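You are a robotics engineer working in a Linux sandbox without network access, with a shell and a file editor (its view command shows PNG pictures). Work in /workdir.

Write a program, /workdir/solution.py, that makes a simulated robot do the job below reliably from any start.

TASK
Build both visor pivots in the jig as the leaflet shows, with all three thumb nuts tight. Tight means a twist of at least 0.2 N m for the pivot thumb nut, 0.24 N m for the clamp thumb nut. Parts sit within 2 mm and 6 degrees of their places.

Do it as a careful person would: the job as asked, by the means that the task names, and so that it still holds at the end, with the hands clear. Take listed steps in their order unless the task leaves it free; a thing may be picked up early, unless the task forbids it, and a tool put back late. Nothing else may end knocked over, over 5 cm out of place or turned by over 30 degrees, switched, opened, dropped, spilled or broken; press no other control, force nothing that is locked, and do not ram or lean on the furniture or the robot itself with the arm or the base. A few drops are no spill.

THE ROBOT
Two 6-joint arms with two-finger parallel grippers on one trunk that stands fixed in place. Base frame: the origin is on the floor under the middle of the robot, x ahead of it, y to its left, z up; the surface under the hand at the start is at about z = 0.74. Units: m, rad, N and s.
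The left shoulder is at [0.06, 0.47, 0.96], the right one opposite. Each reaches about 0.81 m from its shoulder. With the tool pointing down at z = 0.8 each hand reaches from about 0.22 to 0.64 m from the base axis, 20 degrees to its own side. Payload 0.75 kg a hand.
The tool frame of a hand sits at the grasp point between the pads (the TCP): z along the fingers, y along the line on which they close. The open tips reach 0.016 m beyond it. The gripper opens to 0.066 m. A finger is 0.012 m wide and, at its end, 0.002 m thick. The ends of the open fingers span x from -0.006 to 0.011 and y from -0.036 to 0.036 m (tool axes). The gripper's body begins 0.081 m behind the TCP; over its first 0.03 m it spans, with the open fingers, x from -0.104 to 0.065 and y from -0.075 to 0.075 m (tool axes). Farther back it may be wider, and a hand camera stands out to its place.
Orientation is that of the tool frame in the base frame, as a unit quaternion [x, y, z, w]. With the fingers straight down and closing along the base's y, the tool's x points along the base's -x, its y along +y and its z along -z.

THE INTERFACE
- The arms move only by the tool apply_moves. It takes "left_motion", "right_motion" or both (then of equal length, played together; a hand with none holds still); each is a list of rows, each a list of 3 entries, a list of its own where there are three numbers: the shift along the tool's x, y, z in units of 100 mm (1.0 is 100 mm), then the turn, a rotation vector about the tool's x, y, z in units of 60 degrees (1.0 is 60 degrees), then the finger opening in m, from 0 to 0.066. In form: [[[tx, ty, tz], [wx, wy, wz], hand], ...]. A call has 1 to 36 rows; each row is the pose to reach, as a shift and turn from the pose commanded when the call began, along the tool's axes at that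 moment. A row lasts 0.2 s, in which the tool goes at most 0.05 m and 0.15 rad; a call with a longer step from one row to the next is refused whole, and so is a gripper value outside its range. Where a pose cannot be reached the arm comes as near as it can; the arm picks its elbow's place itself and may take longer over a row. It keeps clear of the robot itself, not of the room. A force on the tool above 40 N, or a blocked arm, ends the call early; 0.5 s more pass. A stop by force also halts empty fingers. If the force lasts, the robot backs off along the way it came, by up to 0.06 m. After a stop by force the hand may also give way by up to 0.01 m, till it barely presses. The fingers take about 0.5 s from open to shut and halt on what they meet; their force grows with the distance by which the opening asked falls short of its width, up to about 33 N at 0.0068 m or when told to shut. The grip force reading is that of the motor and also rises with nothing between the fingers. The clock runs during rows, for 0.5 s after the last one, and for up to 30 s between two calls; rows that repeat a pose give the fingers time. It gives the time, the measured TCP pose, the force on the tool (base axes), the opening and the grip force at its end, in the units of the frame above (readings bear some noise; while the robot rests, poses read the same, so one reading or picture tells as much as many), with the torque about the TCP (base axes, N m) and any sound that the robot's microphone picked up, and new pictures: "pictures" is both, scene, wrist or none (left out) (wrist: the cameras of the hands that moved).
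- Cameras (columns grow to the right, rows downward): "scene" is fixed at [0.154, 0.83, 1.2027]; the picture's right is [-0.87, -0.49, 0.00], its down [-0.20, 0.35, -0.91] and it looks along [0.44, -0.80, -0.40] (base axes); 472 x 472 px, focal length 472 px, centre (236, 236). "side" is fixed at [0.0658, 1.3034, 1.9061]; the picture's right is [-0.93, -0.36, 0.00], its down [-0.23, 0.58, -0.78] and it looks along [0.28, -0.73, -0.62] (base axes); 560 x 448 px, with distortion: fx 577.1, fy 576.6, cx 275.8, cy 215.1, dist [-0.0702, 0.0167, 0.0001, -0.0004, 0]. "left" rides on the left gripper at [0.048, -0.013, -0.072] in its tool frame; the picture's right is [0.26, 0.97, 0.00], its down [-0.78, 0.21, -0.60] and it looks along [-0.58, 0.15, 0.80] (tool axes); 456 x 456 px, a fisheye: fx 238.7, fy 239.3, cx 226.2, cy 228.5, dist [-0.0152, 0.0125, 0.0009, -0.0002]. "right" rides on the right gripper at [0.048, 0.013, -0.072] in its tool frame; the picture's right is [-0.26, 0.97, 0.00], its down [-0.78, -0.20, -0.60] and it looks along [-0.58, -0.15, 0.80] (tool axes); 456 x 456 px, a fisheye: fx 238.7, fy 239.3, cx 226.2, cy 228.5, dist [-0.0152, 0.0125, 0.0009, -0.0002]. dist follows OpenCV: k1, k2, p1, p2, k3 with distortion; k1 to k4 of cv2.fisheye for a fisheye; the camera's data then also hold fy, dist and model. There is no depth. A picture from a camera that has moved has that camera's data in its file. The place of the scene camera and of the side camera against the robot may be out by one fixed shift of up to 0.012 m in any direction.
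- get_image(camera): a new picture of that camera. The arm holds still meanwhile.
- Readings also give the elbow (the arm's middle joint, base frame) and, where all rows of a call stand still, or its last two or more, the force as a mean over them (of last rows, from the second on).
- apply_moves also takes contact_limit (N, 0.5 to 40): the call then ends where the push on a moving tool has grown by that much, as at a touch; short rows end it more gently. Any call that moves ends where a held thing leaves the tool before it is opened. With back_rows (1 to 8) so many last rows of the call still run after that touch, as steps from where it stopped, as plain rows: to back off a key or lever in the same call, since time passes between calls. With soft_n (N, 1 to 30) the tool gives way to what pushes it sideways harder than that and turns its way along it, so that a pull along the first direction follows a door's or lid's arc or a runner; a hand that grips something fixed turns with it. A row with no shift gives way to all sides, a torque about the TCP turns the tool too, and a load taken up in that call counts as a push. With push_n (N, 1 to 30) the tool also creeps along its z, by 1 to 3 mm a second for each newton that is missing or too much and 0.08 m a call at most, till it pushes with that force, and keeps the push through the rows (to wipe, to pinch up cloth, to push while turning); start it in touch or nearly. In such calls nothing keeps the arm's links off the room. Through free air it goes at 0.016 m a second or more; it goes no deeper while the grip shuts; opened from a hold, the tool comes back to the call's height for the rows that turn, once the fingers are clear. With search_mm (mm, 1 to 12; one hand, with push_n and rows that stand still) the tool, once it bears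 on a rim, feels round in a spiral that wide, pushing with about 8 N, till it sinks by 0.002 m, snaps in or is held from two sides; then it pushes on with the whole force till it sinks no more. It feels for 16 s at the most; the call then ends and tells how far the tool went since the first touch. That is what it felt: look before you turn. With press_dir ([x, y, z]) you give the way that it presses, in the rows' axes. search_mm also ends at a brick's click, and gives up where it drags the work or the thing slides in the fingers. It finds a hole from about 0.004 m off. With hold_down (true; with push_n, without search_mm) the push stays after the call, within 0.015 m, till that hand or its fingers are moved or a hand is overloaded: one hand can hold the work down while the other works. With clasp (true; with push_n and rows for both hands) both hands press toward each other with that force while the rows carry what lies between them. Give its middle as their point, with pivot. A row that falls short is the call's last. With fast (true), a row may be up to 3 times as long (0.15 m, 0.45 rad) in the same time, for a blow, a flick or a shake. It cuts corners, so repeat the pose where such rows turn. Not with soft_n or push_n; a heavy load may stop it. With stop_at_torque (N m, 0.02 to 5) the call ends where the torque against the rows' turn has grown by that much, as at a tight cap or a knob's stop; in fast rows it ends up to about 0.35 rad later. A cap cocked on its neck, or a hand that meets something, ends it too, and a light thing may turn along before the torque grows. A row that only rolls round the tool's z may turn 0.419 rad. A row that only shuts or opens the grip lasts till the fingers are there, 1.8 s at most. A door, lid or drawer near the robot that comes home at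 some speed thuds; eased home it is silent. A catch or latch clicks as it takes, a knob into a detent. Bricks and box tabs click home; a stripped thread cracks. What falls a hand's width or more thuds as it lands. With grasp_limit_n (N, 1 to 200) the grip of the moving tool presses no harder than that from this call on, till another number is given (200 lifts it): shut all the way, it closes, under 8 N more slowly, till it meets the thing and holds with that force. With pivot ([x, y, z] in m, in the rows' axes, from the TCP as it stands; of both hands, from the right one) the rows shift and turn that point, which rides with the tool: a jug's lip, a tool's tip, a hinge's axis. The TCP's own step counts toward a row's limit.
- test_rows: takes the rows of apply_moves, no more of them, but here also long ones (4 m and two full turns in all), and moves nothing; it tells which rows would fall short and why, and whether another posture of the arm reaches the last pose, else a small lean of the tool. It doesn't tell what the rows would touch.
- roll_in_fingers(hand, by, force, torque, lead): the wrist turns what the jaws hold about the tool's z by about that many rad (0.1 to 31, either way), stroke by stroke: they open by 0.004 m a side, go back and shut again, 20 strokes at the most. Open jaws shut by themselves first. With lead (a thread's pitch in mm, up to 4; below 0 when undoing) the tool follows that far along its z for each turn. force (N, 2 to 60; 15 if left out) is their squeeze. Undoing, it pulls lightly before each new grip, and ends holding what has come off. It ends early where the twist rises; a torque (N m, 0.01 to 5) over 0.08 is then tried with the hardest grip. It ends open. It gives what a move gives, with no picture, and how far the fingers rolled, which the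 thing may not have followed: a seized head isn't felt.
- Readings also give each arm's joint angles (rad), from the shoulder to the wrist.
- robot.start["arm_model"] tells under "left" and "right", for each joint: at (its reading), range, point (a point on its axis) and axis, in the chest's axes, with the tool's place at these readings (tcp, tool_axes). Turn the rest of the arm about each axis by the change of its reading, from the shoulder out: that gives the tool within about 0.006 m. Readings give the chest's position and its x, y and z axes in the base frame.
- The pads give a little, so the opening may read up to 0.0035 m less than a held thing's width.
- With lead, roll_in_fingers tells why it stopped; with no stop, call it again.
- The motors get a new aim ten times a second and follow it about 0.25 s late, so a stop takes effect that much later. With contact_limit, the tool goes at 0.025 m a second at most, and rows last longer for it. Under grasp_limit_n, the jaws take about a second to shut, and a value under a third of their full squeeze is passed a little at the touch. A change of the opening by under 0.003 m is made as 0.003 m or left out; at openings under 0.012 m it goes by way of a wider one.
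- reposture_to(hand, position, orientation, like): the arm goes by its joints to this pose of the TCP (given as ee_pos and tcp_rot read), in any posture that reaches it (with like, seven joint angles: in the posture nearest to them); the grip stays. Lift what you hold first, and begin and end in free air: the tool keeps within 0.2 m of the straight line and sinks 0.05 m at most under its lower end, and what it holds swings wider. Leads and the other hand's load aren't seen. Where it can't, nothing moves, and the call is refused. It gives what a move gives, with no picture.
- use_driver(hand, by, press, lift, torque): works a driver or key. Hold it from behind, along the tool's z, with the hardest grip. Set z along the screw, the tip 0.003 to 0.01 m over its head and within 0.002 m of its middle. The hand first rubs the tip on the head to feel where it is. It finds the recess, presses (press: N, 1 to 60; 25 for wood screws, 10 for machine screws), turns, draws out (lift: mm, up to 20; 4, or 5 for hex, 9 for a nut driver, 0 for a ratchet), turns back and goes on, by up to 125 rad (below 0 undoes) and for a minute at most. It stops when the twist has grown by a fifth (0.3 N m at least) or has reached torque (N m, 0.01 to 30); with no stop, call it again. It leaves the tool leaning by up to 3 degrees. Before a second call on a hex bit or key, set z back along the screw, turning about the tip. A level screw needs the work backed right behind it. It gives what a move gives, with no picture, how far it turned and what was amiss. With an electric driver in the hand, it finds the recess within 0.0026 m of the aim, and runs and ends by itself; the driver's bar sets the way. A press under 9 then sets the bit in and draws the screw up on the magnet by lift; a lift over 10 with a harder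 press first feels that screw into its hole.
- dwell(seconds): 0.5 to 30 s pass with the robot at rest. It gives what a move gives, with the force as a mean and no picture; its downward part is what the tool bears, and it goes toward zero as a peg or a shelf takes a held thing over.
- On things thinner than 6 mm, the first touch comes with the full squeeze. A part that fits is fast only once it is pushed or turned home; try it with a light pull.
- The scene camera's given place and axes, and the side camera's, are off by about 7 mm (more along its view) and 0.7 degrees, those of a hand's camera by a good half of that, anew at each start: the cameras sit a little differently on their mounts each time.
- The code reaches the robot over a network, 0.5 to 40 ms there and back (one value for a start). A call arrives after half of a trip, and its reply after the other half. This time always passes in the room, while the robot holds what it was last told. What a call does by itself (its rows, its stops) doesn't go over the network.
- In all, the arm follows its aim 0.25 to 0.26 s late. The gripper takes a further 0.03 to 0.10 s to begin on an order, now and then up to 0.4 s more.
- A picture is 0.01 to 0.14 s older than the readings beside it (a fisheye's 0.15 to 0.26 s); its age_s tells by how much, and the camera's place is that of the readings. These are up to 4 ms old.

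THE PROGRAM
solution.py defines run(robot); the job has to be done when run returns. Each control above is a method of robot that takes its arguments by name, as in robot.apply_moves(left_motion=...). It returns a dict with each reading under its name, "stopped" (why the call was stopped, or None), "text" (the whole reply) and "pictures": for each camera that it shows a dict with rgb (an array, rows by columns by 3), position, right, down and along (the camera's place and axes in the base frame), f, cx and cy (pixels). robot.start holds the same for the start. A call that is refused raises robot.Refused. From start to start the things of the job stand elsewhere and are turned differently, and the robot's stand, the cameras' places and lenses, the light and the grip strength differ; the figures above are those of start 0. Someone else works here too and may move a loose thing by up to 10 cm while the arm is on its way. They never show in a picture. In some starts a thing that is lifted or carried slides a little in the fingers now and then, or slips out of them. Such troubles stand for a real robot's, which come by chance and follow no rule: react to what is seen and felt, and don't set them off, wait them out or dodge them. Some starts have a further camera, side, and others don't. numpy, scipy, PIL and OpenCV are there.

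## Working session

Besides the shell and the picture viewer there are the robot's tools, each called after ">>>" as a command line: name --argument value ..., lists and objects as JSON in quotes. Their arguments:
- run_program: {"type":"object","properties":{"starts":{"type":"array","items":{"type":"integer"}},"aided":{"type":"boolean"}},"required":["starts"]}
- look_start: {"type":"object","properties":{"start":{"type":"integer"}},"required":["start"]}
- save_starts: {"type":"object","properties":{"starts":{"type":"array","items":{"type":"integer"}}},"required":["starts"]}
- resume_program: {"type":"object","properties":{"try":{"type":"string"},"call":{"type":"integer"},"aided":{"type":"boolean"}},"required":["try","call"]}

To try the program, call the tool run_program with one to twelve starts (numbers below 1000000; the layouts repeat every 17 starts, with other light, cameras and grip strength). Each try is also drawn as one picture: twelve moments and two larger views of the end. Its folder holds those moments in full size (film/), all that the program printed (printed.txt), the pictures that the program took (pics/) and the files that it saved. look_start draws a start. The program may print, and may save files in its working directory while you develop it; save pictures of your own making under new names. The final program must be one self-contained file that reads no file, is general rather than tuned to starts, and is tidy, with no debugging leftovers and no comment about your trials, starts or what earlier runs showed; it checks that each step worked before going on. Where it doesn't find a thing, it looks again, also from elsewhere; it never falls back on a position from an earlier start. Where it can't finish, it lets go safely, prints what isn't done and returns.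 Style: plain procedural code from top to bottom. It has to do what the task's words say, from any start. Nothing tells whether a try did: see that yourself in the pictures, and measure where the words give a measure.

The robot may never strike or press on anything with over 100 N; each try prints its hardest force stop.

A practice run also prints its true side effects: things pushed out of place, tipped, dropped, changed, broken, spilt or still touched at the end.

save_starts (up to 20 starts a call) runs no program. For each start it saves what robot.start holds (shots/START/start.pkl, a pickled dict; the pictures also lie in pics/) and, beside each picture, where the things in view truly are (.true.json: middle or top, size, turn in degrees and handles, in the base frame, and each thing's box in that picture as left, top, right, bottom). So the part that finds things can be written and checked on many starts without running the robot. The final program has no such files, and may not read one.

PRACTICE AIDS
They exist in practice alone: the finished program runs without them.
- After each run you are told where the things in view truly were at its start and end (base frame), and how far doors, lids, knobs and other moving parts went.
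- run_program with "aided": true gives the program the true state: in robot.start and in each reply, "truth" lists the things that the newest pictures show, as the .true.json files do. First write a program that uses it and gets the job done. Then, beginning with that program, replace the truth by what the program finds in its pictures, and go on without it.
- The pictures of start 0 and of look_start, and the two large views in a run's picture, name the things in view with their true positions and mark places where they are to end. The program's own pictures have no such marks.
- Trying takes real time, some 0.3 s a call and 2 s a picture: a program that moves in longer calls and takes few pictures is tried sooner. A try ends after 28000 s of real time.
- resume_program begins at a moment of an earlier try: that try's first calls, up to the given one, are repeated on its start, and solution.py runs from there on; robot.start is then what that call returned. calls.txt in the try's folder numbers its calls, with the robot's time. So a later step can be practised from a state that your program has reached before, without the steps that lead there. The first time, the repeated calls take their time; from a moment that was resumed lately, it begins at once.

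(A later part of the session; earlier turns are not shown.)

View /workdir/w/a.png

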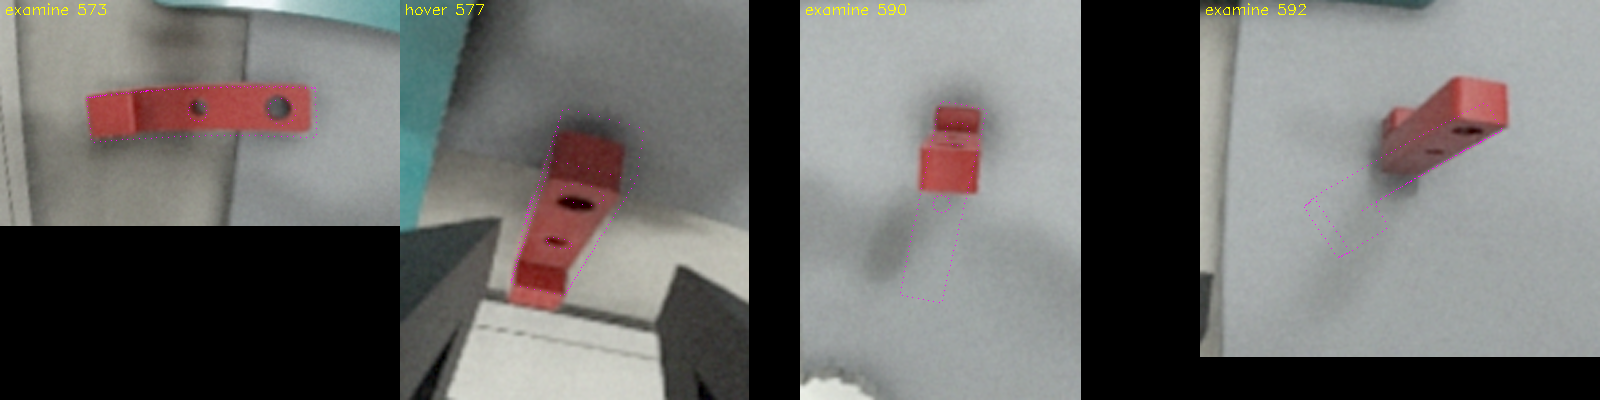

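```bash
cd /workdir; python w/dbg.py 018_start45 735 821 'found|next|again|arrive|risen|poise|sunk' | cut -c1-170; python w/dbg.py 018_start43 780 800 'found|next|again|arrive|risen|poise|sunk' | cut -c1-170;  python w/dbg.py 018_start54 880 896 'found|next|again|arrive|risen|poise|sunk' | cut -c1-170; python w/dbg.py 018_start57 775 790 'found|next|again|arrive|risen|poise|sunk' | cut -c1-170
```

```text
737 rolled [1.4 0 1.8] 24.6
743 placed nut [0 -0.2 -0.1 4.4 3.9 0] 0.52 {w .7}
743 stroke 0 [4.5 -0.1 0.5] False
743 TRUE nut 0 [0 0.1 0 0 0 96] 0
746 > apply_moves ['stopped in row 7 (left hand): the torque grew by the amount asked; the commanded pose is now t
746 rolled [-3.6 0 1.2] 25.0
752 placed nut [0.4 -0.1 0.3 7.5 16.6 0] 0.57 {w .66}
752 stroke 0.3 [3.7 -0.5 0.4] True
752 TRUE nut 0 [0 0.1 0 0 0 21] 0
755 twist -2.64 0.26 0.3 25.0
756 twist -2.59 0.27 0.25 25.0
757 twist -2.54 0.11 0.14 25.0
758 twist -2.49 0.25 0.21 25.0
759 twist -2.44 0.18 0.11 25.0
760 twist -2.39 0.07 0.01 24.6
761 twist -2.34 0.06 0.05 24.6
762 twist -2.29 0.11 0.07 24.6
763 twist -2.24 0.22 0.19 24.2
764 twist -2.19 0.32 0.29 24.2
765 twist -2.14 0.32 0.33 24.6
766 twist -2.09 0.33 0.34 24.6
767 twist -2.04 0.29 0.34 24.6
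768 twist -1.99 0.25 0.28 24.6
769 twist -1.94 0.31 0.28 25.0
770 twist -1.89 0.09 0.08 24.6
775 placed nut [0.3 -0.1 0.3 11.2 15.2 -0] 0.56 {w .7}
775 stroke 0.3 [3.5 0.7 0.2] True
775 TRUE nut 0 [0 0.1 0 0 0 16] 0
778 twist -2.65 0.31 0.3 24.6
779 twist -2.6 0.25 0.32 24.6
780 twist -2.55 0.29 0.3 24.6
781 twist -2.5 0.3 0.25 25.0
782 twist -2.45 0.21 0.17 25.0
783 twist -2.4 0.18 0.15 25.0
784 twist -2.35 0.13 0.17 25.0
785 twist -2.3 0.09 0.12 25.0
786 twist -2.25 0.11 0.1 24.6
787 twist -2.2 0.12 0.14 24.6
788 twist -2.15 0.21 0.17 24.2
789 twist -2.1 0.31 0.32 24.2
790 twist -2.05 0.32 0.33 24.6
791 twist -2.0 0.33 0.36 24.6
792 twist -1.95 0.23 0.23 24.6
793 twist -1.9 0.28 0.27 25.0
798 placed nut [0.3 0 0.2 4.6 11.1 0] 0.52 {w .69}
798 stroke 0.2 [3.8 0.7 0.3] True
798 TRUE nut 0 [0 0.1 0 0 0 14] 0
801 twist -2.64 0.26 0.24 24.6
802 twist -2.59 0.34 0.34 24.6
803 twist -2.54 0.28 0.28 24.6
804 twist -2.49 0.29 0.25 25.0
805 twist -2.44 0.25 0.16 25.0
806 twist -2.39 0.22 0.13 25.0
807 twist -2.34 0.19 0.14 25.0
808 twist -2.29 0.16 0.11 25.0
809 twist -2.24 0.13 0.09 24.6
810 twist -2.19 0.06 0.1 24.6
811 twist -2.14 0.16 0.16 24.2
812 twist -2.09 0.25 0.27 24.2
813 twist -2.04 0.32 0.36 24.6
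814 twist -1.99 0.32 0.34 24.6
815 twist -1.94 0.26 0.29 24.6
816 twist -1.89 0.29 0.3 25.0
820 placed nut [0.3 -0.6 3.7 18 4.8 -0] 0.76 {w .73}
820 TRUE nut 0 [0 0.1 0 0 0 13] 0
820 1560s MISHAP the nut does not sit in its place
782 > apply_moves ['stopped in row 3 (left hand): the torque grew by the amount asked; the commanded pose is now t
782 rolled [4.3 0 -2.2] 24.6
788 placed nut [0.2 -0.3 0.9 11.2 -1.7 0] 0.55 {w .69}
788 stroke 0.9 [2.6 -0.2 0.9] True
788 TRUE nut 0 [-0.2 0.8 0 0 0 -62] 0
791 twist -2.64 0.27 0.25 24.6
792 twist -2.59 0.32 0.24 24.6
793 twist -2.54 0.2 0.24 24.6
794 twist -2.49 0.38 0.34 24.6
798 placed nut [-0.2 -0.5 3 10.9 -6.9 -0] 0.78 {w .7}
798 TRUE nut 0 [-0.2 0.8 0 0 0 -72] 0
798 1558s MISHAP the nut does not sit in its place
880 placed nut [-0.1 -0.2 -0.5 5.1 -4 0] 0.61 {w .59}
880 stroke 0 [2.7 -0.1 0.4] True
880 TRUE nut 1 [0.6 -0.7 0 0 0 116] 0
883 twist -2.64 0.31 0.28 24.9
884 twist -2.59 0.26 0.28 24.9
885 twist -2.54 0.22 0.15 24.6
886 twist -2.49 0.17 0.12 24.6
887 twist -2.44 0.1 0.14 24.4
888 twist -2.39 0.21 0.2 24.4
889 twist -2.34 0.32 0.37 24.4
890 twist -2.29 0.45 0.45 24.4
894 placed nut [-0.1 0.6 3 -16.4 -5.7 0] 0.77 {w .75}
894 TRUE nut 1 [0.6 -0.7 0 0 0 115] 0
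894 1684s MISHAP the nut does not sit in its place
775 twist -2.59 0.2 0.17 24.5
776 twist -2.54 0.23 0.17 24.2
777 twist -2.49 0.25 0.25 24.2
778 twist -2.44 0.26 0.29 24.2
779 twist -2.39 0.29 0.24 24.2
780 twist -2.34 0.31 0.33 24.2
781 twist -2.29 0.35 0.33 24.2
782 twist -2.24 0.37 0.39 24.2
783 twist -2.19 0.37 0.43 24.2
784 twist -2.14 0.35 0.37 24.2
785 twist -2.09 0.43 0.45 24.5
789 placed nut [-0.6 -0.2 3.3 6.2 -13.3 -0] 0.75 {w[0.4 1.2 0 | 1 0 -16] .71}
789 TRUE nut 0 [0.1 0.7 0 0 0 -139] 0
789 1522s MISHAP the nut does not sit in its place
```

```bash
cd /workdir; cat > w/t_tw.py <<'EOF'
import sys,re,glob
for f in sorted(glob.glob('/workdir/runs/%s_*/dbg.txt'%sys.argv[1])):
    out=[];cur=None;st=0
    for l in open(f):
        m=re.search(r"===== \('(\w+)', (\d)\)",l)
        if m: cur=[m[1][0]+m[2],0,[]] if m[1] in('nut','clamp') else None; out+=[cur]*bool(cur)
        if cur and ' stroke ' in l: cur[1]+=1; new=True
        m=re.search(r'twist (\S+) (\S+) (\S+)',l)
        if m and cur:
            if new: cur[2].append((0,0));new=False
            cur[2][-1]=max(cur[2][-1],(float(m[2]),float(m[3])))
    print(f.split('/')[-2][4:],' | '.join('%s n%d %s'%(a,n,' '.join('%.2f/%.2f'%x for x in t)) for a,n,t in out))
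EOF
python w/t_tw.py 018
```

```text
start41 c0 n9 0.44/0.47 | n0 n11 0.35/0.33 0.35/0.28 0.35/0.31 | n1 n11 0.34/0.30 0.36/0.33 0.41/0.35
start42 c0 n4  | c0 n5 0.47/0.51 | n0 n0  | n0 n9 0.39/0.40 | n1 n9 0.39/0.40
start43 c0 n9 0.48/0.50 | n0 n9 0.38/0.34 | n0 n2 0.41/0.49 | n0 n2 0.43/0.44 | n0 n2 0.46/0.39 | n1 n9 0.40/0.33
start44 c0 n9 0.46/0.40 | n0 n9 0.38/0.42 | n1 n0  | n1 n0  | n1 n0  | n1 n0 
start45 c0 n9 0.52/0.53 | n0 n11 0.33/0.34 0.33/0.36 0.34/0.34 | n0 n3 0.35/0.37 0.40/0.33 | n1 n17 0.29/0.27 0.28/0.25 0.13/0.11 0.29/0.30 0.24/0.24 0.25/0.20 0.24/0.25 0.35/0.33 | n1 n4 0.26/0.25 0.35/0.37 0.35/0.30 | n1 n4 0.24/0.35 0.38/0.35 0.38/0.40 | n1 n4 0.34/0.30 0.32/0.29 0.32/0.37
start48 c0 n9 0.49/0.45 | n0 n9 0.45/0.50 | n1 n9 0.40/0.44
start50 c0 n9 0.45/0.47 | n0 n9 0.39/0.35 | n1 n9 0.42/0.41
start51 c0 n9 0.47/0.55 | n0 n9 0.38/0.27 | n1 n9 0.45/0.45
start52 c0 n9 0.42/0.33 | n0 n9 0.46/0.46 | n1 n9 0.41/0.48
start54 c0 n9 0.44/0.41 | n0 n9 0.39/0.37 | n1 n10 0.35/0.28 0.45/0.45 | n1 n2 0.42/0.46
start55 c0 n9 0.51/0.47 | n0 n9 0.40/0.41 | n1 n9 0.41/0.38
start57 c0 n9 0.43/0.50 | n0 n9 0.43/0.45 | n0 n2 0.42/0.43 | n1 n0  | n1 n9 0.40/0.38
```

```bash
cd /workdir; python w/dbg.py 018_start51 405 482 'found|next|again|arrive|risen|sunk|poise' | cut -c1-170; python w/dbg.py 018_start44 352 374 'found|next|again|arrive|risen|poise' | cut -c1-170;  python w/dbg.py 018_start54 352 369 'found|next|again|arrive|risen|poise' | cut -c1-170
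```

```text
406 placed pawl [0.3 0.2 1.4 -5.5 10 5.9] 0.72 {w .74}
406 TRUE pawl 0 [0.1 -1.1 0 0 0 -0.3] 0
406 824s ===== ('buffer', 0)
407 placed pawl [0.4 0.2 0.9 -3.8 11.5 4.1] 0.78 {w .74}
407 TRUE pawl 0 [0.1 -1.1 0 0 0 -0.3] 0
409 831s examine buffer [355.1 334.6 740 0 0] [739.6 2.8] True 0.88
412 take left buffer [-0.1 0 0 0 0 -0] 0.81
418 hover [3 0.8 13.1 -31.2 19.5 1567.7] {i .68} {i[0.3 0 -0.1 | -1 27 -0] .72} {w .63}
423 p8.0 aim[0 0] miss[0.5 -0.6 -4.2] tilt[-3 2] Fz2.9 {i .75} {w .66}
424 home [0.3 -0.6 0.7 -3 1.2 1570.2] F [-2.4 4 7.7]
428 placed buffer [-0.1 -0.3 2.8 3.7 2.7 0] 0.74 {w .67}
428 TRUE buffer 0 [-1 -0.7 0 0 0 -42] 0
428 863s MISHAP the buffer does not sit in its place
450 jig at [410 -22.5 740 126.3 0]
450 909s ===== ('buffer', 0) {w[0.7 2.6 -0.1 | -1 0 1] .77}
452 placed buffer [-0.3 0.1 1.2 -4.2 -5.6 -0] 0.67 {w[0.9 -2.2 -0.2 | 2 0 6] .7}
455 placed buffer [-0.4 0.1 3.4 -3.8 -7.2 0] 0.67 {w .76}
455 TRUE buffer 0 [-1 -0.7 0 0 0 -42] 0
455 929s MISHAP the buffer does not sit in its place
476 jig at [412.5 -25 740 126.4 0]
476 973s ===== ('buffer', 0) {w[4.7 3.4 -0.4 | -1 -0 -0] .77}
478 placed buffer [-0.1 0.2 1.3 -6.4 -0.3 -0] 0.72 {w[0.5 -2 0.7 | 2 0 -1] .71}
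481 placed buffer [-0.2 0.2 4 -3.8 -1.8 0] 0.63 {w .75}
481 TRUE buffer 0 [-1 -0.7 0 0 0 -42] 0
481 993s MISHAP the buffer does not sit in its place
352 placed pawl [0.4 0 1.6 -7.4 5.6 -1.3] 0.82 {w .77}
352 TRUE pawl 0 [0.9 0 0 0 0 -0.3] 0
352 716s ===== ('buffer', 0)
353 placed pawl [0.4 0 0.9 3.4 8.9 -4.6] 0.74 {w .79}
353 TRUE pawl 0 [0.9 0 0 0 0 -0.3] 0
355 723s examine buffer [358.3 367.4 748 0 0] [749.9 2.3] True 0.87
358 take left buffer [0.7 -0.3 0 0 0 -0] 0.8
364 hover [1.9 -1.9 18.5 -2.1 -1.7 1562.1] {i .56} {i .75} {w[-1.5 0.1 -1 | -1 1 4] .7}
366 sunk [0.7 0 -2.4] Fz 4.5
368 p8.0 aim[0 0] miss[0.9 0 -5.4] tilt[-3 -3] Fz3.6 {i .74} {w .68}
369 home [0.8 0.3 -0.2 -5.6 -2.5 1569.4] F [-1.8 2.1 11.4]
373 placed buffer [0.2 -0.2 2.6 2.4 5.2 0] 0.79 {w[1.3 -0.8 -0.8 | 1 -5 1] .75}
373 TRUE buffer 0 [0.6 0.1 0 0 0 -126] 0
373 750s MISHAP the buffer does not sit in its place
356 sunk [0.9 -0.5 -2.7] Fz 6.8
358 p8.0 aim[0 0] miss[1.6 -0.7 -1.9] tilt[-5 -7] Fz7.7 {i .68} {w .65}
361 sunk [0.7 -0.6 -2.2] Fz 9.3
363 p8.0 aim[0 0] miss[-0.2 -0.4 -2.7] tilt[-1 1] Fz10.1 {i .66} {w .71}
364 home [-0.9 0 5.1 3.3 1.2 1574] F [-3.4 5.1 18.8]
368 placed buffer [0 -0.1 -0.8 0.9 -2.2 -0] 0.46 {w .75}
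368 TRUE buffer 1 [-0.6 -2.8 1 0 0 147] 33
368 736s MISHAP the buffer does not sit in its place
```

```bash
cd /workdir; cat > w/t_tap.py <<'EOF'
import sys,re,glob,numpy as np
res={};pl={}
for f in sorted(glob.glob('/workdir/runs/%s_*/dbg.txt'%sys.argv[1])):
    L=open(f).read().split('\n');k=None
    for i,l in enumerate(L):
        m=re.search(r"===== \('(\w+)', (\d)\)",l)
        if m:k=m[1]
        if ' peck ' in l:
            p=[np.array(x.split(),float) for x in re.findall(r'\[([^\[\]s]*)\]',l)];lev=float(re.search(r'peck (\S+)',l)[1])
            res.setdefault((k,lev),[]).append((p[1][2],p[3][2],p[1][0],p[1][1]))
        if ' placed '+str(k) in l and i+2<len(L) and ('=====' in L[i+2] or 'MISHAP' in L[i+2] or '=====' in L[i+1] or 'MISHAP' in L[i+1]):
            v=np.array(re.findall(r'\[([^\[\]s]*)\]',l)[0].split(),float);pl.setdefault(k,[]).append('%.1f/%s'%(v[2],l.split()[-1][2:]))
for k,v in res.items():
    v=sorted(v);print(k,len(v),'ok z %.1f..%.1f'%(v[0][0],max([a[0] for a in v if a[0]<-3.3]or[0])),'F %.1f..%.1f'%tuple(np.percentile([a[1] for a in v if a[0]<-3.3]or[0],[0,100])),'| rest',' '.join('%.1f/%.0f'%a[:2] for a in v if a[0]>=-3.3))
for k,v in pl.items():print(k,*sorted(v,key=lambda s:float(s.split('/')[0])))
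EOF
python w/t_tap.py 018
```

```text
('plate', 6.0) 41 ok z -5.7..-3.5 F 1.2..6.7 | rest -1.2/2 -0.6/1 -0.1/8 0.2/12 0.3/9 0.9/6 0.9/7 0.9/8 0.9/10 0.9/10 0.9/10 1.0/6 1.0/10 1.0/11 1.1/7 1.1/10 2.5/5
('clamp', 15.5) 13 ok z -6.3..-3.4 F 1.7..4.4 | rest -3.3/2 -2.6/6 -0.8/6
('pawl', 8.0) 32 ok z -5.2..-3.4 F 1.7..4.0 | rest -3.3/3 -3.3/4 -3.2/1 -3.0/2 -2.9/4 -1.6/6 -1.5/8 -1.4/6 -1.3/10 -0.7/7 -0.6/6 -0.6/7 -0.5/7
('buffer', 8.0) 30 ok z -6.0..-3.5 F 1.4..4.1 | rest -2.8/4 -2.7/10 -2.6/4 -2.3/7 -2.2/6 -1.9/5 -1.9/8 -1.7/4 -1.4/6 -1.3/9
('catch', 8.0) 35 ok z -5.6..-3.5 F 1.7..4.1 | rest -3.3/1 -3.3/4 -3.2/3 -3.0/2 -2.7/4 -2.0/4 -1.3/5 -1.1/5 -1.0/6 -1.0/7 -1.0/10 -0.8/2 -0.2/6 -0.1/5 -0.1/6 0.7/9
('wheel', 29.0) 24 ok z -7.6..-3.5 F 0.3..3.8 | rest 
('wheel', 9.5) 32 ok z -6.2..-3.4 F 1.4..3.6 | rest -3.3/3 -3.2/2 -3.0/3 -2.7/3 -2.2/6 -2.1/3 -2.1/3 -1.7/3 -1.2/4 -0.8/5 0.0/5 0.4/7 2.1/7
('cover', 19.0) 37 ok z -7.2..-3.6 F -0.1..4.6 | rest -3.3/2 -3.3/2 -3.2/1 -0.2/7 0.2/10 0.3/8 0.5/7 0.7/6 0.8/8 0.9/6 0.9/11 1.1/8 1.2/8
('cover', 6.0) 63 ok z -5.1..-3.4 F 1.1..5.2 | rest -3.3/3 -3.2/2 -2.9/3 -2.2/2 -1.8/7 -1.1/3 -0.9/3 -0.9/6 -0.3/5 -0.2/6 -0.2/6 -0.1/4 -0.1/4 0.0/5 0.0/6 0.2/5 0.2/5 0.2/5 0.5/5 0.5/6 0.6/6 0.7/4 0.7/6 0.7/7 0.8/6 0.9/7 1.0/4 1.0/6 1.2/5 1.2/6 1.2/7 1.3/4 1.3/4 1.3/7 1.4/7 1.5/5 1.7/4 1.7/8 1.8/5 1.8/7 1.9/6 2.7/7 2.9/4
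('nut', 11.0) 31 ok z -6.2..-3.4 F 1.0..8.0 | rest -3.2/2 -3.2/3 -3.1/1 -2.7/2 -2.7/3 -1.7/8 -1.6/5 -1.2/6 -1.0/7 -0.9/5 -0.9/10 -0.5/6 0.7/9
plate -0.2/79 -0.1/74 -0.1/88 -0.1/85 -0.0/81 -0.0/83 0.0/85 0.0/87 0.0/85 -0.0/86 -0.0/79 0.0/84 -0.0/81 0.0/84 0.1/83 0.1/86 0.1/78 0.2/83 0.2/85 0.2/81 0.2/86 0.8/77 1.3/8 1.4/79
clamp -0.7/82 -0.1/72 -0.1/75 -0.0/74 0.5/74 0.5/73 0.5/8 0.6/83 0.6/72 0.8/81 1.0/75 1.4/79 6.1/37
pawl -0.2/86 0.1/86 0.1/83 0.2/8 0.2/87 0.4/77 0.6/83 0.6/83 0.7/87 0.8/85 0.8/79 0.8/74 0.9/73 1.0/77 1.1/85 1.2/75 1.2/78 1.3/73 1.4/78 1.4/72 1.4/81 1.6/82 1.8/82 2.0/79
buffer -0.8/46 0.4/71 0.5/79 0.5/76 0.6/78 0.7/73 0.7/77 0.7/57 0.8/71 0.8/72 0.9/79 0.9/83 1.0/77 1.1/76 1.2/79 1.3/8 1.4/83 1.4/78 1.4/74 1.4/75 1.7/7 2.1/69 2.3/72 2.4/79 2.5/82 2.6/79 2.8/74 3.4/67 4.0/63
catch -0.9/67 -0.0/66 0.2/69 0.2/69 0.2/77 0.3/72 0.3/78 0.3/69 0.4/79 0.4/8 0.5/79 0.6/72 0.6/71 0.6/79 0.6/8 0.6/71 0.7/77 0.7/7 0.7/77 0.8/77 0.9/83 1.1/8 1.2/8 1.7/76
wheel -0.7/58 -0.4/57 -0.3/63 -0.3/57 -0.2/55 -0.2/56 -0.2/57 -0.1/56 -0.0/56 -0.0/55 -0.0/55 0.3/63 0.5/54 0.7/55 0.7/54 0.7/67 0.8/53 0.9/56 0.9/61 1.0/5 1.2/55 1.7/58 1.8/64 2.3/62
cover -0.3/85 -0.1/74 -0.0/86 -0.0/9 -0.0/88 0.1/82 0.1/88 0.1/85 0.2/84 0.2/82 0.2/86 0.3/87 0.3/88 0.3/81 0.4/83 0.4/88 0.5/86 0.6/84 0.8/87 1.0/9 1.1/82 1.1/76 1.2/84 1.4/88
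nut -0.9/71 0.0/69 0.1/68 0.9/68 1.1/6 1.2/58 1.2/66 1.6/57 1.7/74 1.9/64 2.0/71 2.0/6 2.6/71 2.7/78 2.7/72 2.9/74 3.0/78 3.0/77 3.3/72 3.3/75 3.7/76 3.7/73
```

```bash
cd /workdir; python w/dbg.py 018_start50 520 601 'found|next|again|arrive|risen|sunk|poise' | cut -c1-170; python w/dbg.py 018_start57 500 575 'found|next|again|arrive|risen|poise|sunk' | cut -c1-170;  python w/dbg.py 018_start51 780 862 'found|next|again|arrive|risen|poise|sunk' | cut -c1-170
```

```text
522 hover [1 2 30.9 -0.9 -27.9 -3.5] {i[1.3 -0.5 1.8 | -1 -23 1] .76} {w[-0.8 -1.7 -1.1 | 1 3 -0] .77}
526 p19.0 aim[0 0] miss[1.5 1.2 -3.8] tilt[6 9] Fz1.4 {i .87} {w .73}
533 p6.0 aim[0 0] miss[0.6 0 0.7] tilt[4 -3] Fz6.7 {i .85} {w .69}
540 p6.0 aim[0 -0.2] miss[0.5 0 0.6] tilt[-3 -3] Fz6.5 {i .85} {w .69}
547 p6.0 aim[0 -0.8] miss[0.5 -0.5 0.8] tilt[2 -3] Fz6.2 {i .86} {w .68}
554 p6.0 aim[0 1] miss[0.5 1 0.9] tilt[-4 -6] Fz6.6 {i .83} {w .71}
558 p6.0 aim[0 -1.4] miss[0.4 -1.7 1.2] tilt[0 -5] Fz7.4 {i .85} {w .69}
562 p6.0 aim[0 2.2] miss[0.4 2 1.3] tilt[1 -16] Fz7 {i .82} {w .71}
565 p6.0 aim[0 0.8] miss[0.4 0.7 1] tilt[-1 -16] Fz5.9 {i .83} {w .7}
571 p6.0 aim[0 -1] miss[0.3 -1.3 1.5] tilt[-4 -13] Fz4.8 {i .84} {w .71}
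574 p6.0 aim[0 -3] miss[0.2 -3.2 1.4] tilt[-3 -15] Fz6.6 {i .82} {w .7}
581 p6.0 aim[0 3] miss[0.1 2.8 1.8] tilt[-4 -2] Fz6.6 {i .84} {w .7}
586 p6.0 aim[0 -0.6] miss[0 -0.9 2.7] tilt[-5 1] Fz7.1 {i .86} {w .7}
592 p6.0 aim[0 -3] miss[-0.1 -3 1.7] tilt[-1 -6] Fz7.8 {i .81} {w .7}
600 p6.0 aim[0 1] miss[-0.1 1.3 1.9] tilt[-6 -0] Fz6.5 {i .82} {w .72}
600 1146s MISHAP the cover does not go onto its pin
501 p19.0 aim[0 0] miss[-2.1 0.4 -0.2] tilt[6 30] Fz7.1 {i[-0.7 0 -1.1 | 3 27 -8] .85} {w[-1.1 0 0.1 | 1 0 -0] .72}
504 p19.0 aim[0 0] miss[1.7 -1.3 -5.1] tilt[-4 -9] Fz1.6 {i .88} {w .7}
512 p6.0 aim[0 0] miss[0.5 -0.2 0] tilt[-5 -17] Fz4.8 {i .82} {w .69}
519 p6.0 aim[0 0.4] miss[0.1 0.1 0] tilt[1 -39] Fz5.6 {i[0.3 0 0 | -0 -35 -1] .83} {w .7}
523 p6.0 aim[0 0.8] miss[1.2 0.9 0.7] tilt[3 -26] Fz5.8 {i[0.2 0 0.1 | -2 -30 -1] .8} {w[1.1 -0.2 -0.3 | 2 2 -1] .69}
530 p6.0 aim[0 -1] miss[-0.2 -1.4 1.2] tilt[2 -13] Fz6.2 {i .8} {w .7}
534 p6.0 aim[0 -0.4] miss[-0.5 -0.5 -0.9] tilt[-2 -0] Fz6 {i .8} {w .7}
538 p6.0 aim[0 2] miss[-1 1.8 1.8] tilt[-1 -9] Fz5 {i .8} {w .69}
545 p6.0 aim[0 -3] miss[-0.6 -2.4 0.7] tilt[-2 -2] Fz4 {i .8} {w .7}
549 p6.0 aim[0 0.6] miss[-0.9 0.2 -0.1] tilt[2 0] Fz4 {i .8} {w .7}
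554 p6.0 aim[0 3] miss[-0.5 3.1 -0.1] tilt[7 -16] Fz4.2 {i .76} {w .68}
559 p6.0 aim[0 1] miss[-0.5 0.7 1.2] tilt[-3 -5] Fz5.4 {i .74} {w .67}
566 p6.0 aim[0 -1] miss[-0.8 -0.7 1.7] tilt[-1 -8] Fz4 {i .76} {w .72}
571 p6.0 aim[0 2.2] miss[-0.4 2.5 0.5] tilt[8 6] Fz5.4 {i .75} {w .72}
574 p6.0 aim[0 -3] miss[0.3 -2.7 1] tilt[2 -5] Fz4.4 {i .72} {w .71}
574 1113s MISHAP the cover does not go onto its pin
782 placed pawl [0.2 0 0.3 11.8 4.2 31.4] 0.84 {w .72}
782 TRUE pawl 0 [0.1 -0.7 0 0 0 1.7] 0
786 1604s examine cover [614.4 413.4 748 153.7 0] [746.1 0.8] True 0.79
789 take left cover [0.8 0.4 0 0.1 0.1 -0.7] 0.58
798 hover [1.9 -0.8 27.5 -0.5 -6.6 0.6] {i .81} {i .81} {w .71}
802 p19.0 aim[0 0] miss[2.2 -0.2 -3.6] tilt[-3 -8] Fz2.2 {i .8} {w .64}
810 p6.0 aim[0 0] miss[0.3 -0.2 -0.3] tilt[4 -27] Fz4.8 {i .75} {w .67}
814 p6.0 aim[0 0.4] miss[0.4 -0.1 -0.9] tilt[6 -38] Fz2.9 {i[0.3 0 0.2 | 5 -36 1] .76} {w .68}
822 p6.0 aim[0 0.8] miss[0.3 0 -1.8] tilt[-2 -45] Fz6.8 {i[0.3 0 0.3 | 1 -43 0] .77} {w .69}
827 p6.0 aim[0 1] miss[0.2 0 -1.1] tilt[4 -14] Fz3.3 {i .77} {w .67}
834 p6.0 aim[0 1] miss[-0.5 0.9 -0.2] tilt[7 -17] Fz5.9 {i .77} {w .65}
837 p6.0 aim[0 -1.2] miss[0.1 -1.2 0.5] tilt[-10 -14] Fz6.4 {i .74} {w .66}
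840 p6.0 aim[0 2] miss[-0.8 1.9 0.2] tilt[7 -14] Fz4.7 {i .76} {w .65}
844 p6.0 aim[0 -2.4] miss[-0.9 -2.3 0.2] tilt[-4 -17] Fz5.4 {i .74} {w .66}
847 p6.0 aim[0 3] miss[-0.8 3.2 0.2] tilt[-2 -9] Fz4.6 {i .73} {w .68}
851 p6.0 aim[0 1] miss[-0.7 1.2 2.9] tilt[0 -12] Fz4.3 {i .74} {w .68}
854 p6.0 aim[0 -1.2] miss[-0.7 -1.3 1.3] tilt[-6 1] Fz4.5 {i .67} {w .68}
858 p6.0 aim[0 -3] miss[-0.7 -3.5 -0.2] tilt[2 2] Fz6.5 {i .68} {w .66}
861 p6.0 aim[0 2.8] miss[-0.8 3.2 1.3] tilt[4 -4] Fz3.9 {i .7} {w .67}
861 1747s MISHAP the cover does not go onto its pin
```

```bash
cd /workdir; for s in 41 42 43 44 45 48 50 51 52 54 55 57; do python w/dbg.py 018_start$s 0 9999 'found|next|again|arrive|risen|sunk|poise' | awk -v s=$s '/=====/{c=($0~/cover/)} c&&/ p19/{if(!n)printf "\n%s:",s; n=1} c&&/ p6.0/{match($0,/miss\[[^]]*\]/);if(m++<5)printf " %s",substr($0,RSTART+4,RLENGTH-4)} c&&/home/{match($0,/home \[[^]]*\]/);split(substr($0,RSTART+6),a," ");printf " HOME %s %s y56 %.1f",a[1],a[2],a[2]+a[6]*.056} /=====/{n=0;m=0}'; done; echo; python w/dbg.py 018_start50 526 548 'zz' | cut -c1-150
```

```text
41: [0.7 0.7 -4.7] HOME 0.8 1 y56 0.4
41: [1 -0.1 -5.1] HOME 0.9 -0.1 y56 -0.2
42: [1.3 -0.4 -3.2] HOME 1 -0.1 y56 -0.3
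42: [0.8 0.2 -5.1] HOME 0.8 0.1 y56 0.3
43: [-0.2 0.2 -3.3] HOME 0.3 0.3 y56 0.1
43: [0.7 0.8 -4.2] HOME 0.8 0.6 y56 0.3
44: [-0.5 0.1 -5] HOME -0.4 0.5 y56 0.1
44: [0.3 -0.6 -4.2] HOME -0.1 -0.4 y56 -0.2
45: [1.6 0.9 -4.2] HOME 1.4 0.6 y56 1.0
45: [0.4 0.4 -2.2] HOME 0.5 0.3 y56 0.1
48: [-0.7 -0.1 -4.9] HOME -0.4 0.4 y56 0.2
48: [0.1 0.1 -4.1] HOME -0.1 0.4 y56 -0.1
50: [0 0 -3.4] HOME 0.2 0.4 y56 0.4
50: [0.6 0 0.7] [0.5 0 0.6] [0.5 -0.5 0.8] [0.5 1 0.9] [0.4 -1.7 1.2]
50: [0.6 0.1 -3.5] HOME 1.2 0.5 y56 0.2
51: [0 -0.1 -4.3] HOME 0.2 -0.6 y56 -0.1
51: [0.3 -0.2 -0.3] [0.4 -0.1 -0.9] [0.3 0 -1.8] [0.2 0 -1.1] [-0.5 0.9 -0.2]
51: [0.8 -0.6 -4.7] HOME 0.4 -0.5 y56 -0.6
52: [0.4 -1 -3.8] HOME 0.6 -1.1 y56 -1.2
52: [1.1 0.3 -4.4] HOME 1 0 y56 0.3
54: [0.5 0.1 -3.9] HOME 0.1 -0.2 y56 0.2
54: [-0.5 0.3 -4.3] HOME -0.6 0.5 y56 0.2
55: [2.4 -0.9 -3.6] HOME 2.3 -1 y56 -0.7
55: [2.3 0.4 -2.9] HOME 2.2 0.3 y56 0.4
57: [0.5 -0.2 0] [0.1 0.1 0] [1.2 0.9 0.7] [-0.2 -1.4 1.2] [-0.5 -0.5 -0.9]
57: [0.4 0.2 -3.8] HOME 0.3 0.1 y56 0.5
57: [1.2 0.8 -3.9] HOME 0.6 0.7 y56 0.5
526 p19.0 aim[0 0] miss[1.5 1.2 -3.8] tilt[6 9] Fz1.4 {i .87} {w .73}
528 poise [-1 1.4] 2.9 [1.8 4.5 6.2 -1.5 0.5 6.3] Fz 2.4
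529 poise [-0.1 1.7] 1.3 [0.9 7 7.7 -2.9 1.8 1.6] Fz 3.1
530 poise [-0.1 1.1] 1.7 [-0.4 10 2.4 0.4 8.1 0.6] Fz 1.4
531 poise [0 0.8] 1.3 [0.1 10.3 5.1 -1.1 4.7 1.8] Fz 3.6
532 sunk [0.5 0.3 0.6] Fz 5.9
533 p6.0 aim[0 0] miss[0.6 0 0.7] tilt[4 -3] Fz6.7 {i .85} {w .69}
534 poise [-0.1 0.8] 1.1 [0.5 10.6 7.2 -2.5 3.5 2.1] Fz 3.2
535 poise [-0.3 1] 1.9 [0.4 9 9.7 -3.2 2.6 2] Fz 3.4
536 poise [-0.1 1.1] 1.5 [-1.1 10.2 10.3 -0.6 3.5 -1.6] Fz 1.0
537 poise [-0.6 1] 2.4 [-0.9 10.9 7.2 -0.8 9.4 1.7] Fz 2.1
538 poise [-0.5 0.9] 2.6 [-0.4 11.2 7.1 -2.4 10.9 2.2] Fz 2.5
539 sunk [0.4 -0.4 0.8] Fz 6.6
540 p6.0 aim[0 -0.2] miss[0.5 0 0.6] tilt[-3 -3] Fz6.5 {i .85} {w .69}
541 poise [-0.3 0.9] 1.0 [-0.9 13.5 8.8 -1.6 9.9 -1.2] Fz 3.9
542 poise [-0.7 1.1] 1.4 [-2.2 14.1 8.8 1.1 12.3 1.3] Fz 2.4
543 poise [-0.8 1] 2.0 [-1.4 13.3 9.9 -0.1 13.4 -0.5] Fz 2.7
544 poise [-0.5 1] 2.1 [-1 13.4 10.6 -1.8 14.2 -2.7] Fz 2.9
545 poise [-0.9 1.1] 2.8 [-1.4 13.2 9.6 -0.2 18.3 -2] Fz 2.6
546 sunk [0.4 -0.6 0.7] Fz 7.1
547 p6.0 aim[0 -0.8] miss[0.5 -0.5 0.8] tilt[2 -3] Fz6.2 {i .86} {w .68}
548 poise [-0.4 0.8] 1.1 [-1.1 16 10.9 -2.1 16 -0.3] Fz 4.3
```

```bash
cd /workdir; wc -l src/*.py; ls w runs | head -100
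```

```text
   73 src/a_head.py
  336 src/b_arm.py
  339 src/c_cam.py
  221 src/d_find.py
   48 src/dev.py
  111 src/e_part.py
  301 src/f_grip.py
  574 src/g_work.py
 2003 total
runs:
002_start0
003_start0
003_start1
004_start16
004_start6
005_start16
006_start16
007_start0
007_start1
008_start19
008_start20
008_start21
008_start22
008_start24
008_start25
008_start26
008_start27
008_start29
008_start30
008_start31
008_start32
009_start1
009_start22
010_start1
010_start22
011_start1
012_start1
012_start22
013_start1
013_start22
014_start1
015_start1
016_start1
017_start34
017_start35
017_start36
017_start37
017_start39
017_start40
018_start41
018_start42
018_start43
018_start44
018_start45
018_start48
018_start50
018_start51
018_start52
018_start54
018_start55
018_start57

w:
_snap.py
a.png
an1.py
an2.py
b.png
ba1.py
base.py
cal1.py
cam.py
data.py
dbg.py
dims1.py
dims2.py
dims3.py
dims4.py
dims5.py
dims6.py
dims7.py
edge0.py
fing.pkl
in.pkl
jigfit.pkl
kin.py
leaf.py
lint.py
look.py
mont.py
o1.txt
o2.txt
platefit.pkl
resume.py
runs
show.py
sr.py
src_v1
src_v2
src_v3
src_v3b
src_v4
t_abs.py
t_b.py
t_bias.py
t_cal.py
t_col.py
t_cover.py
t_crop.py
```

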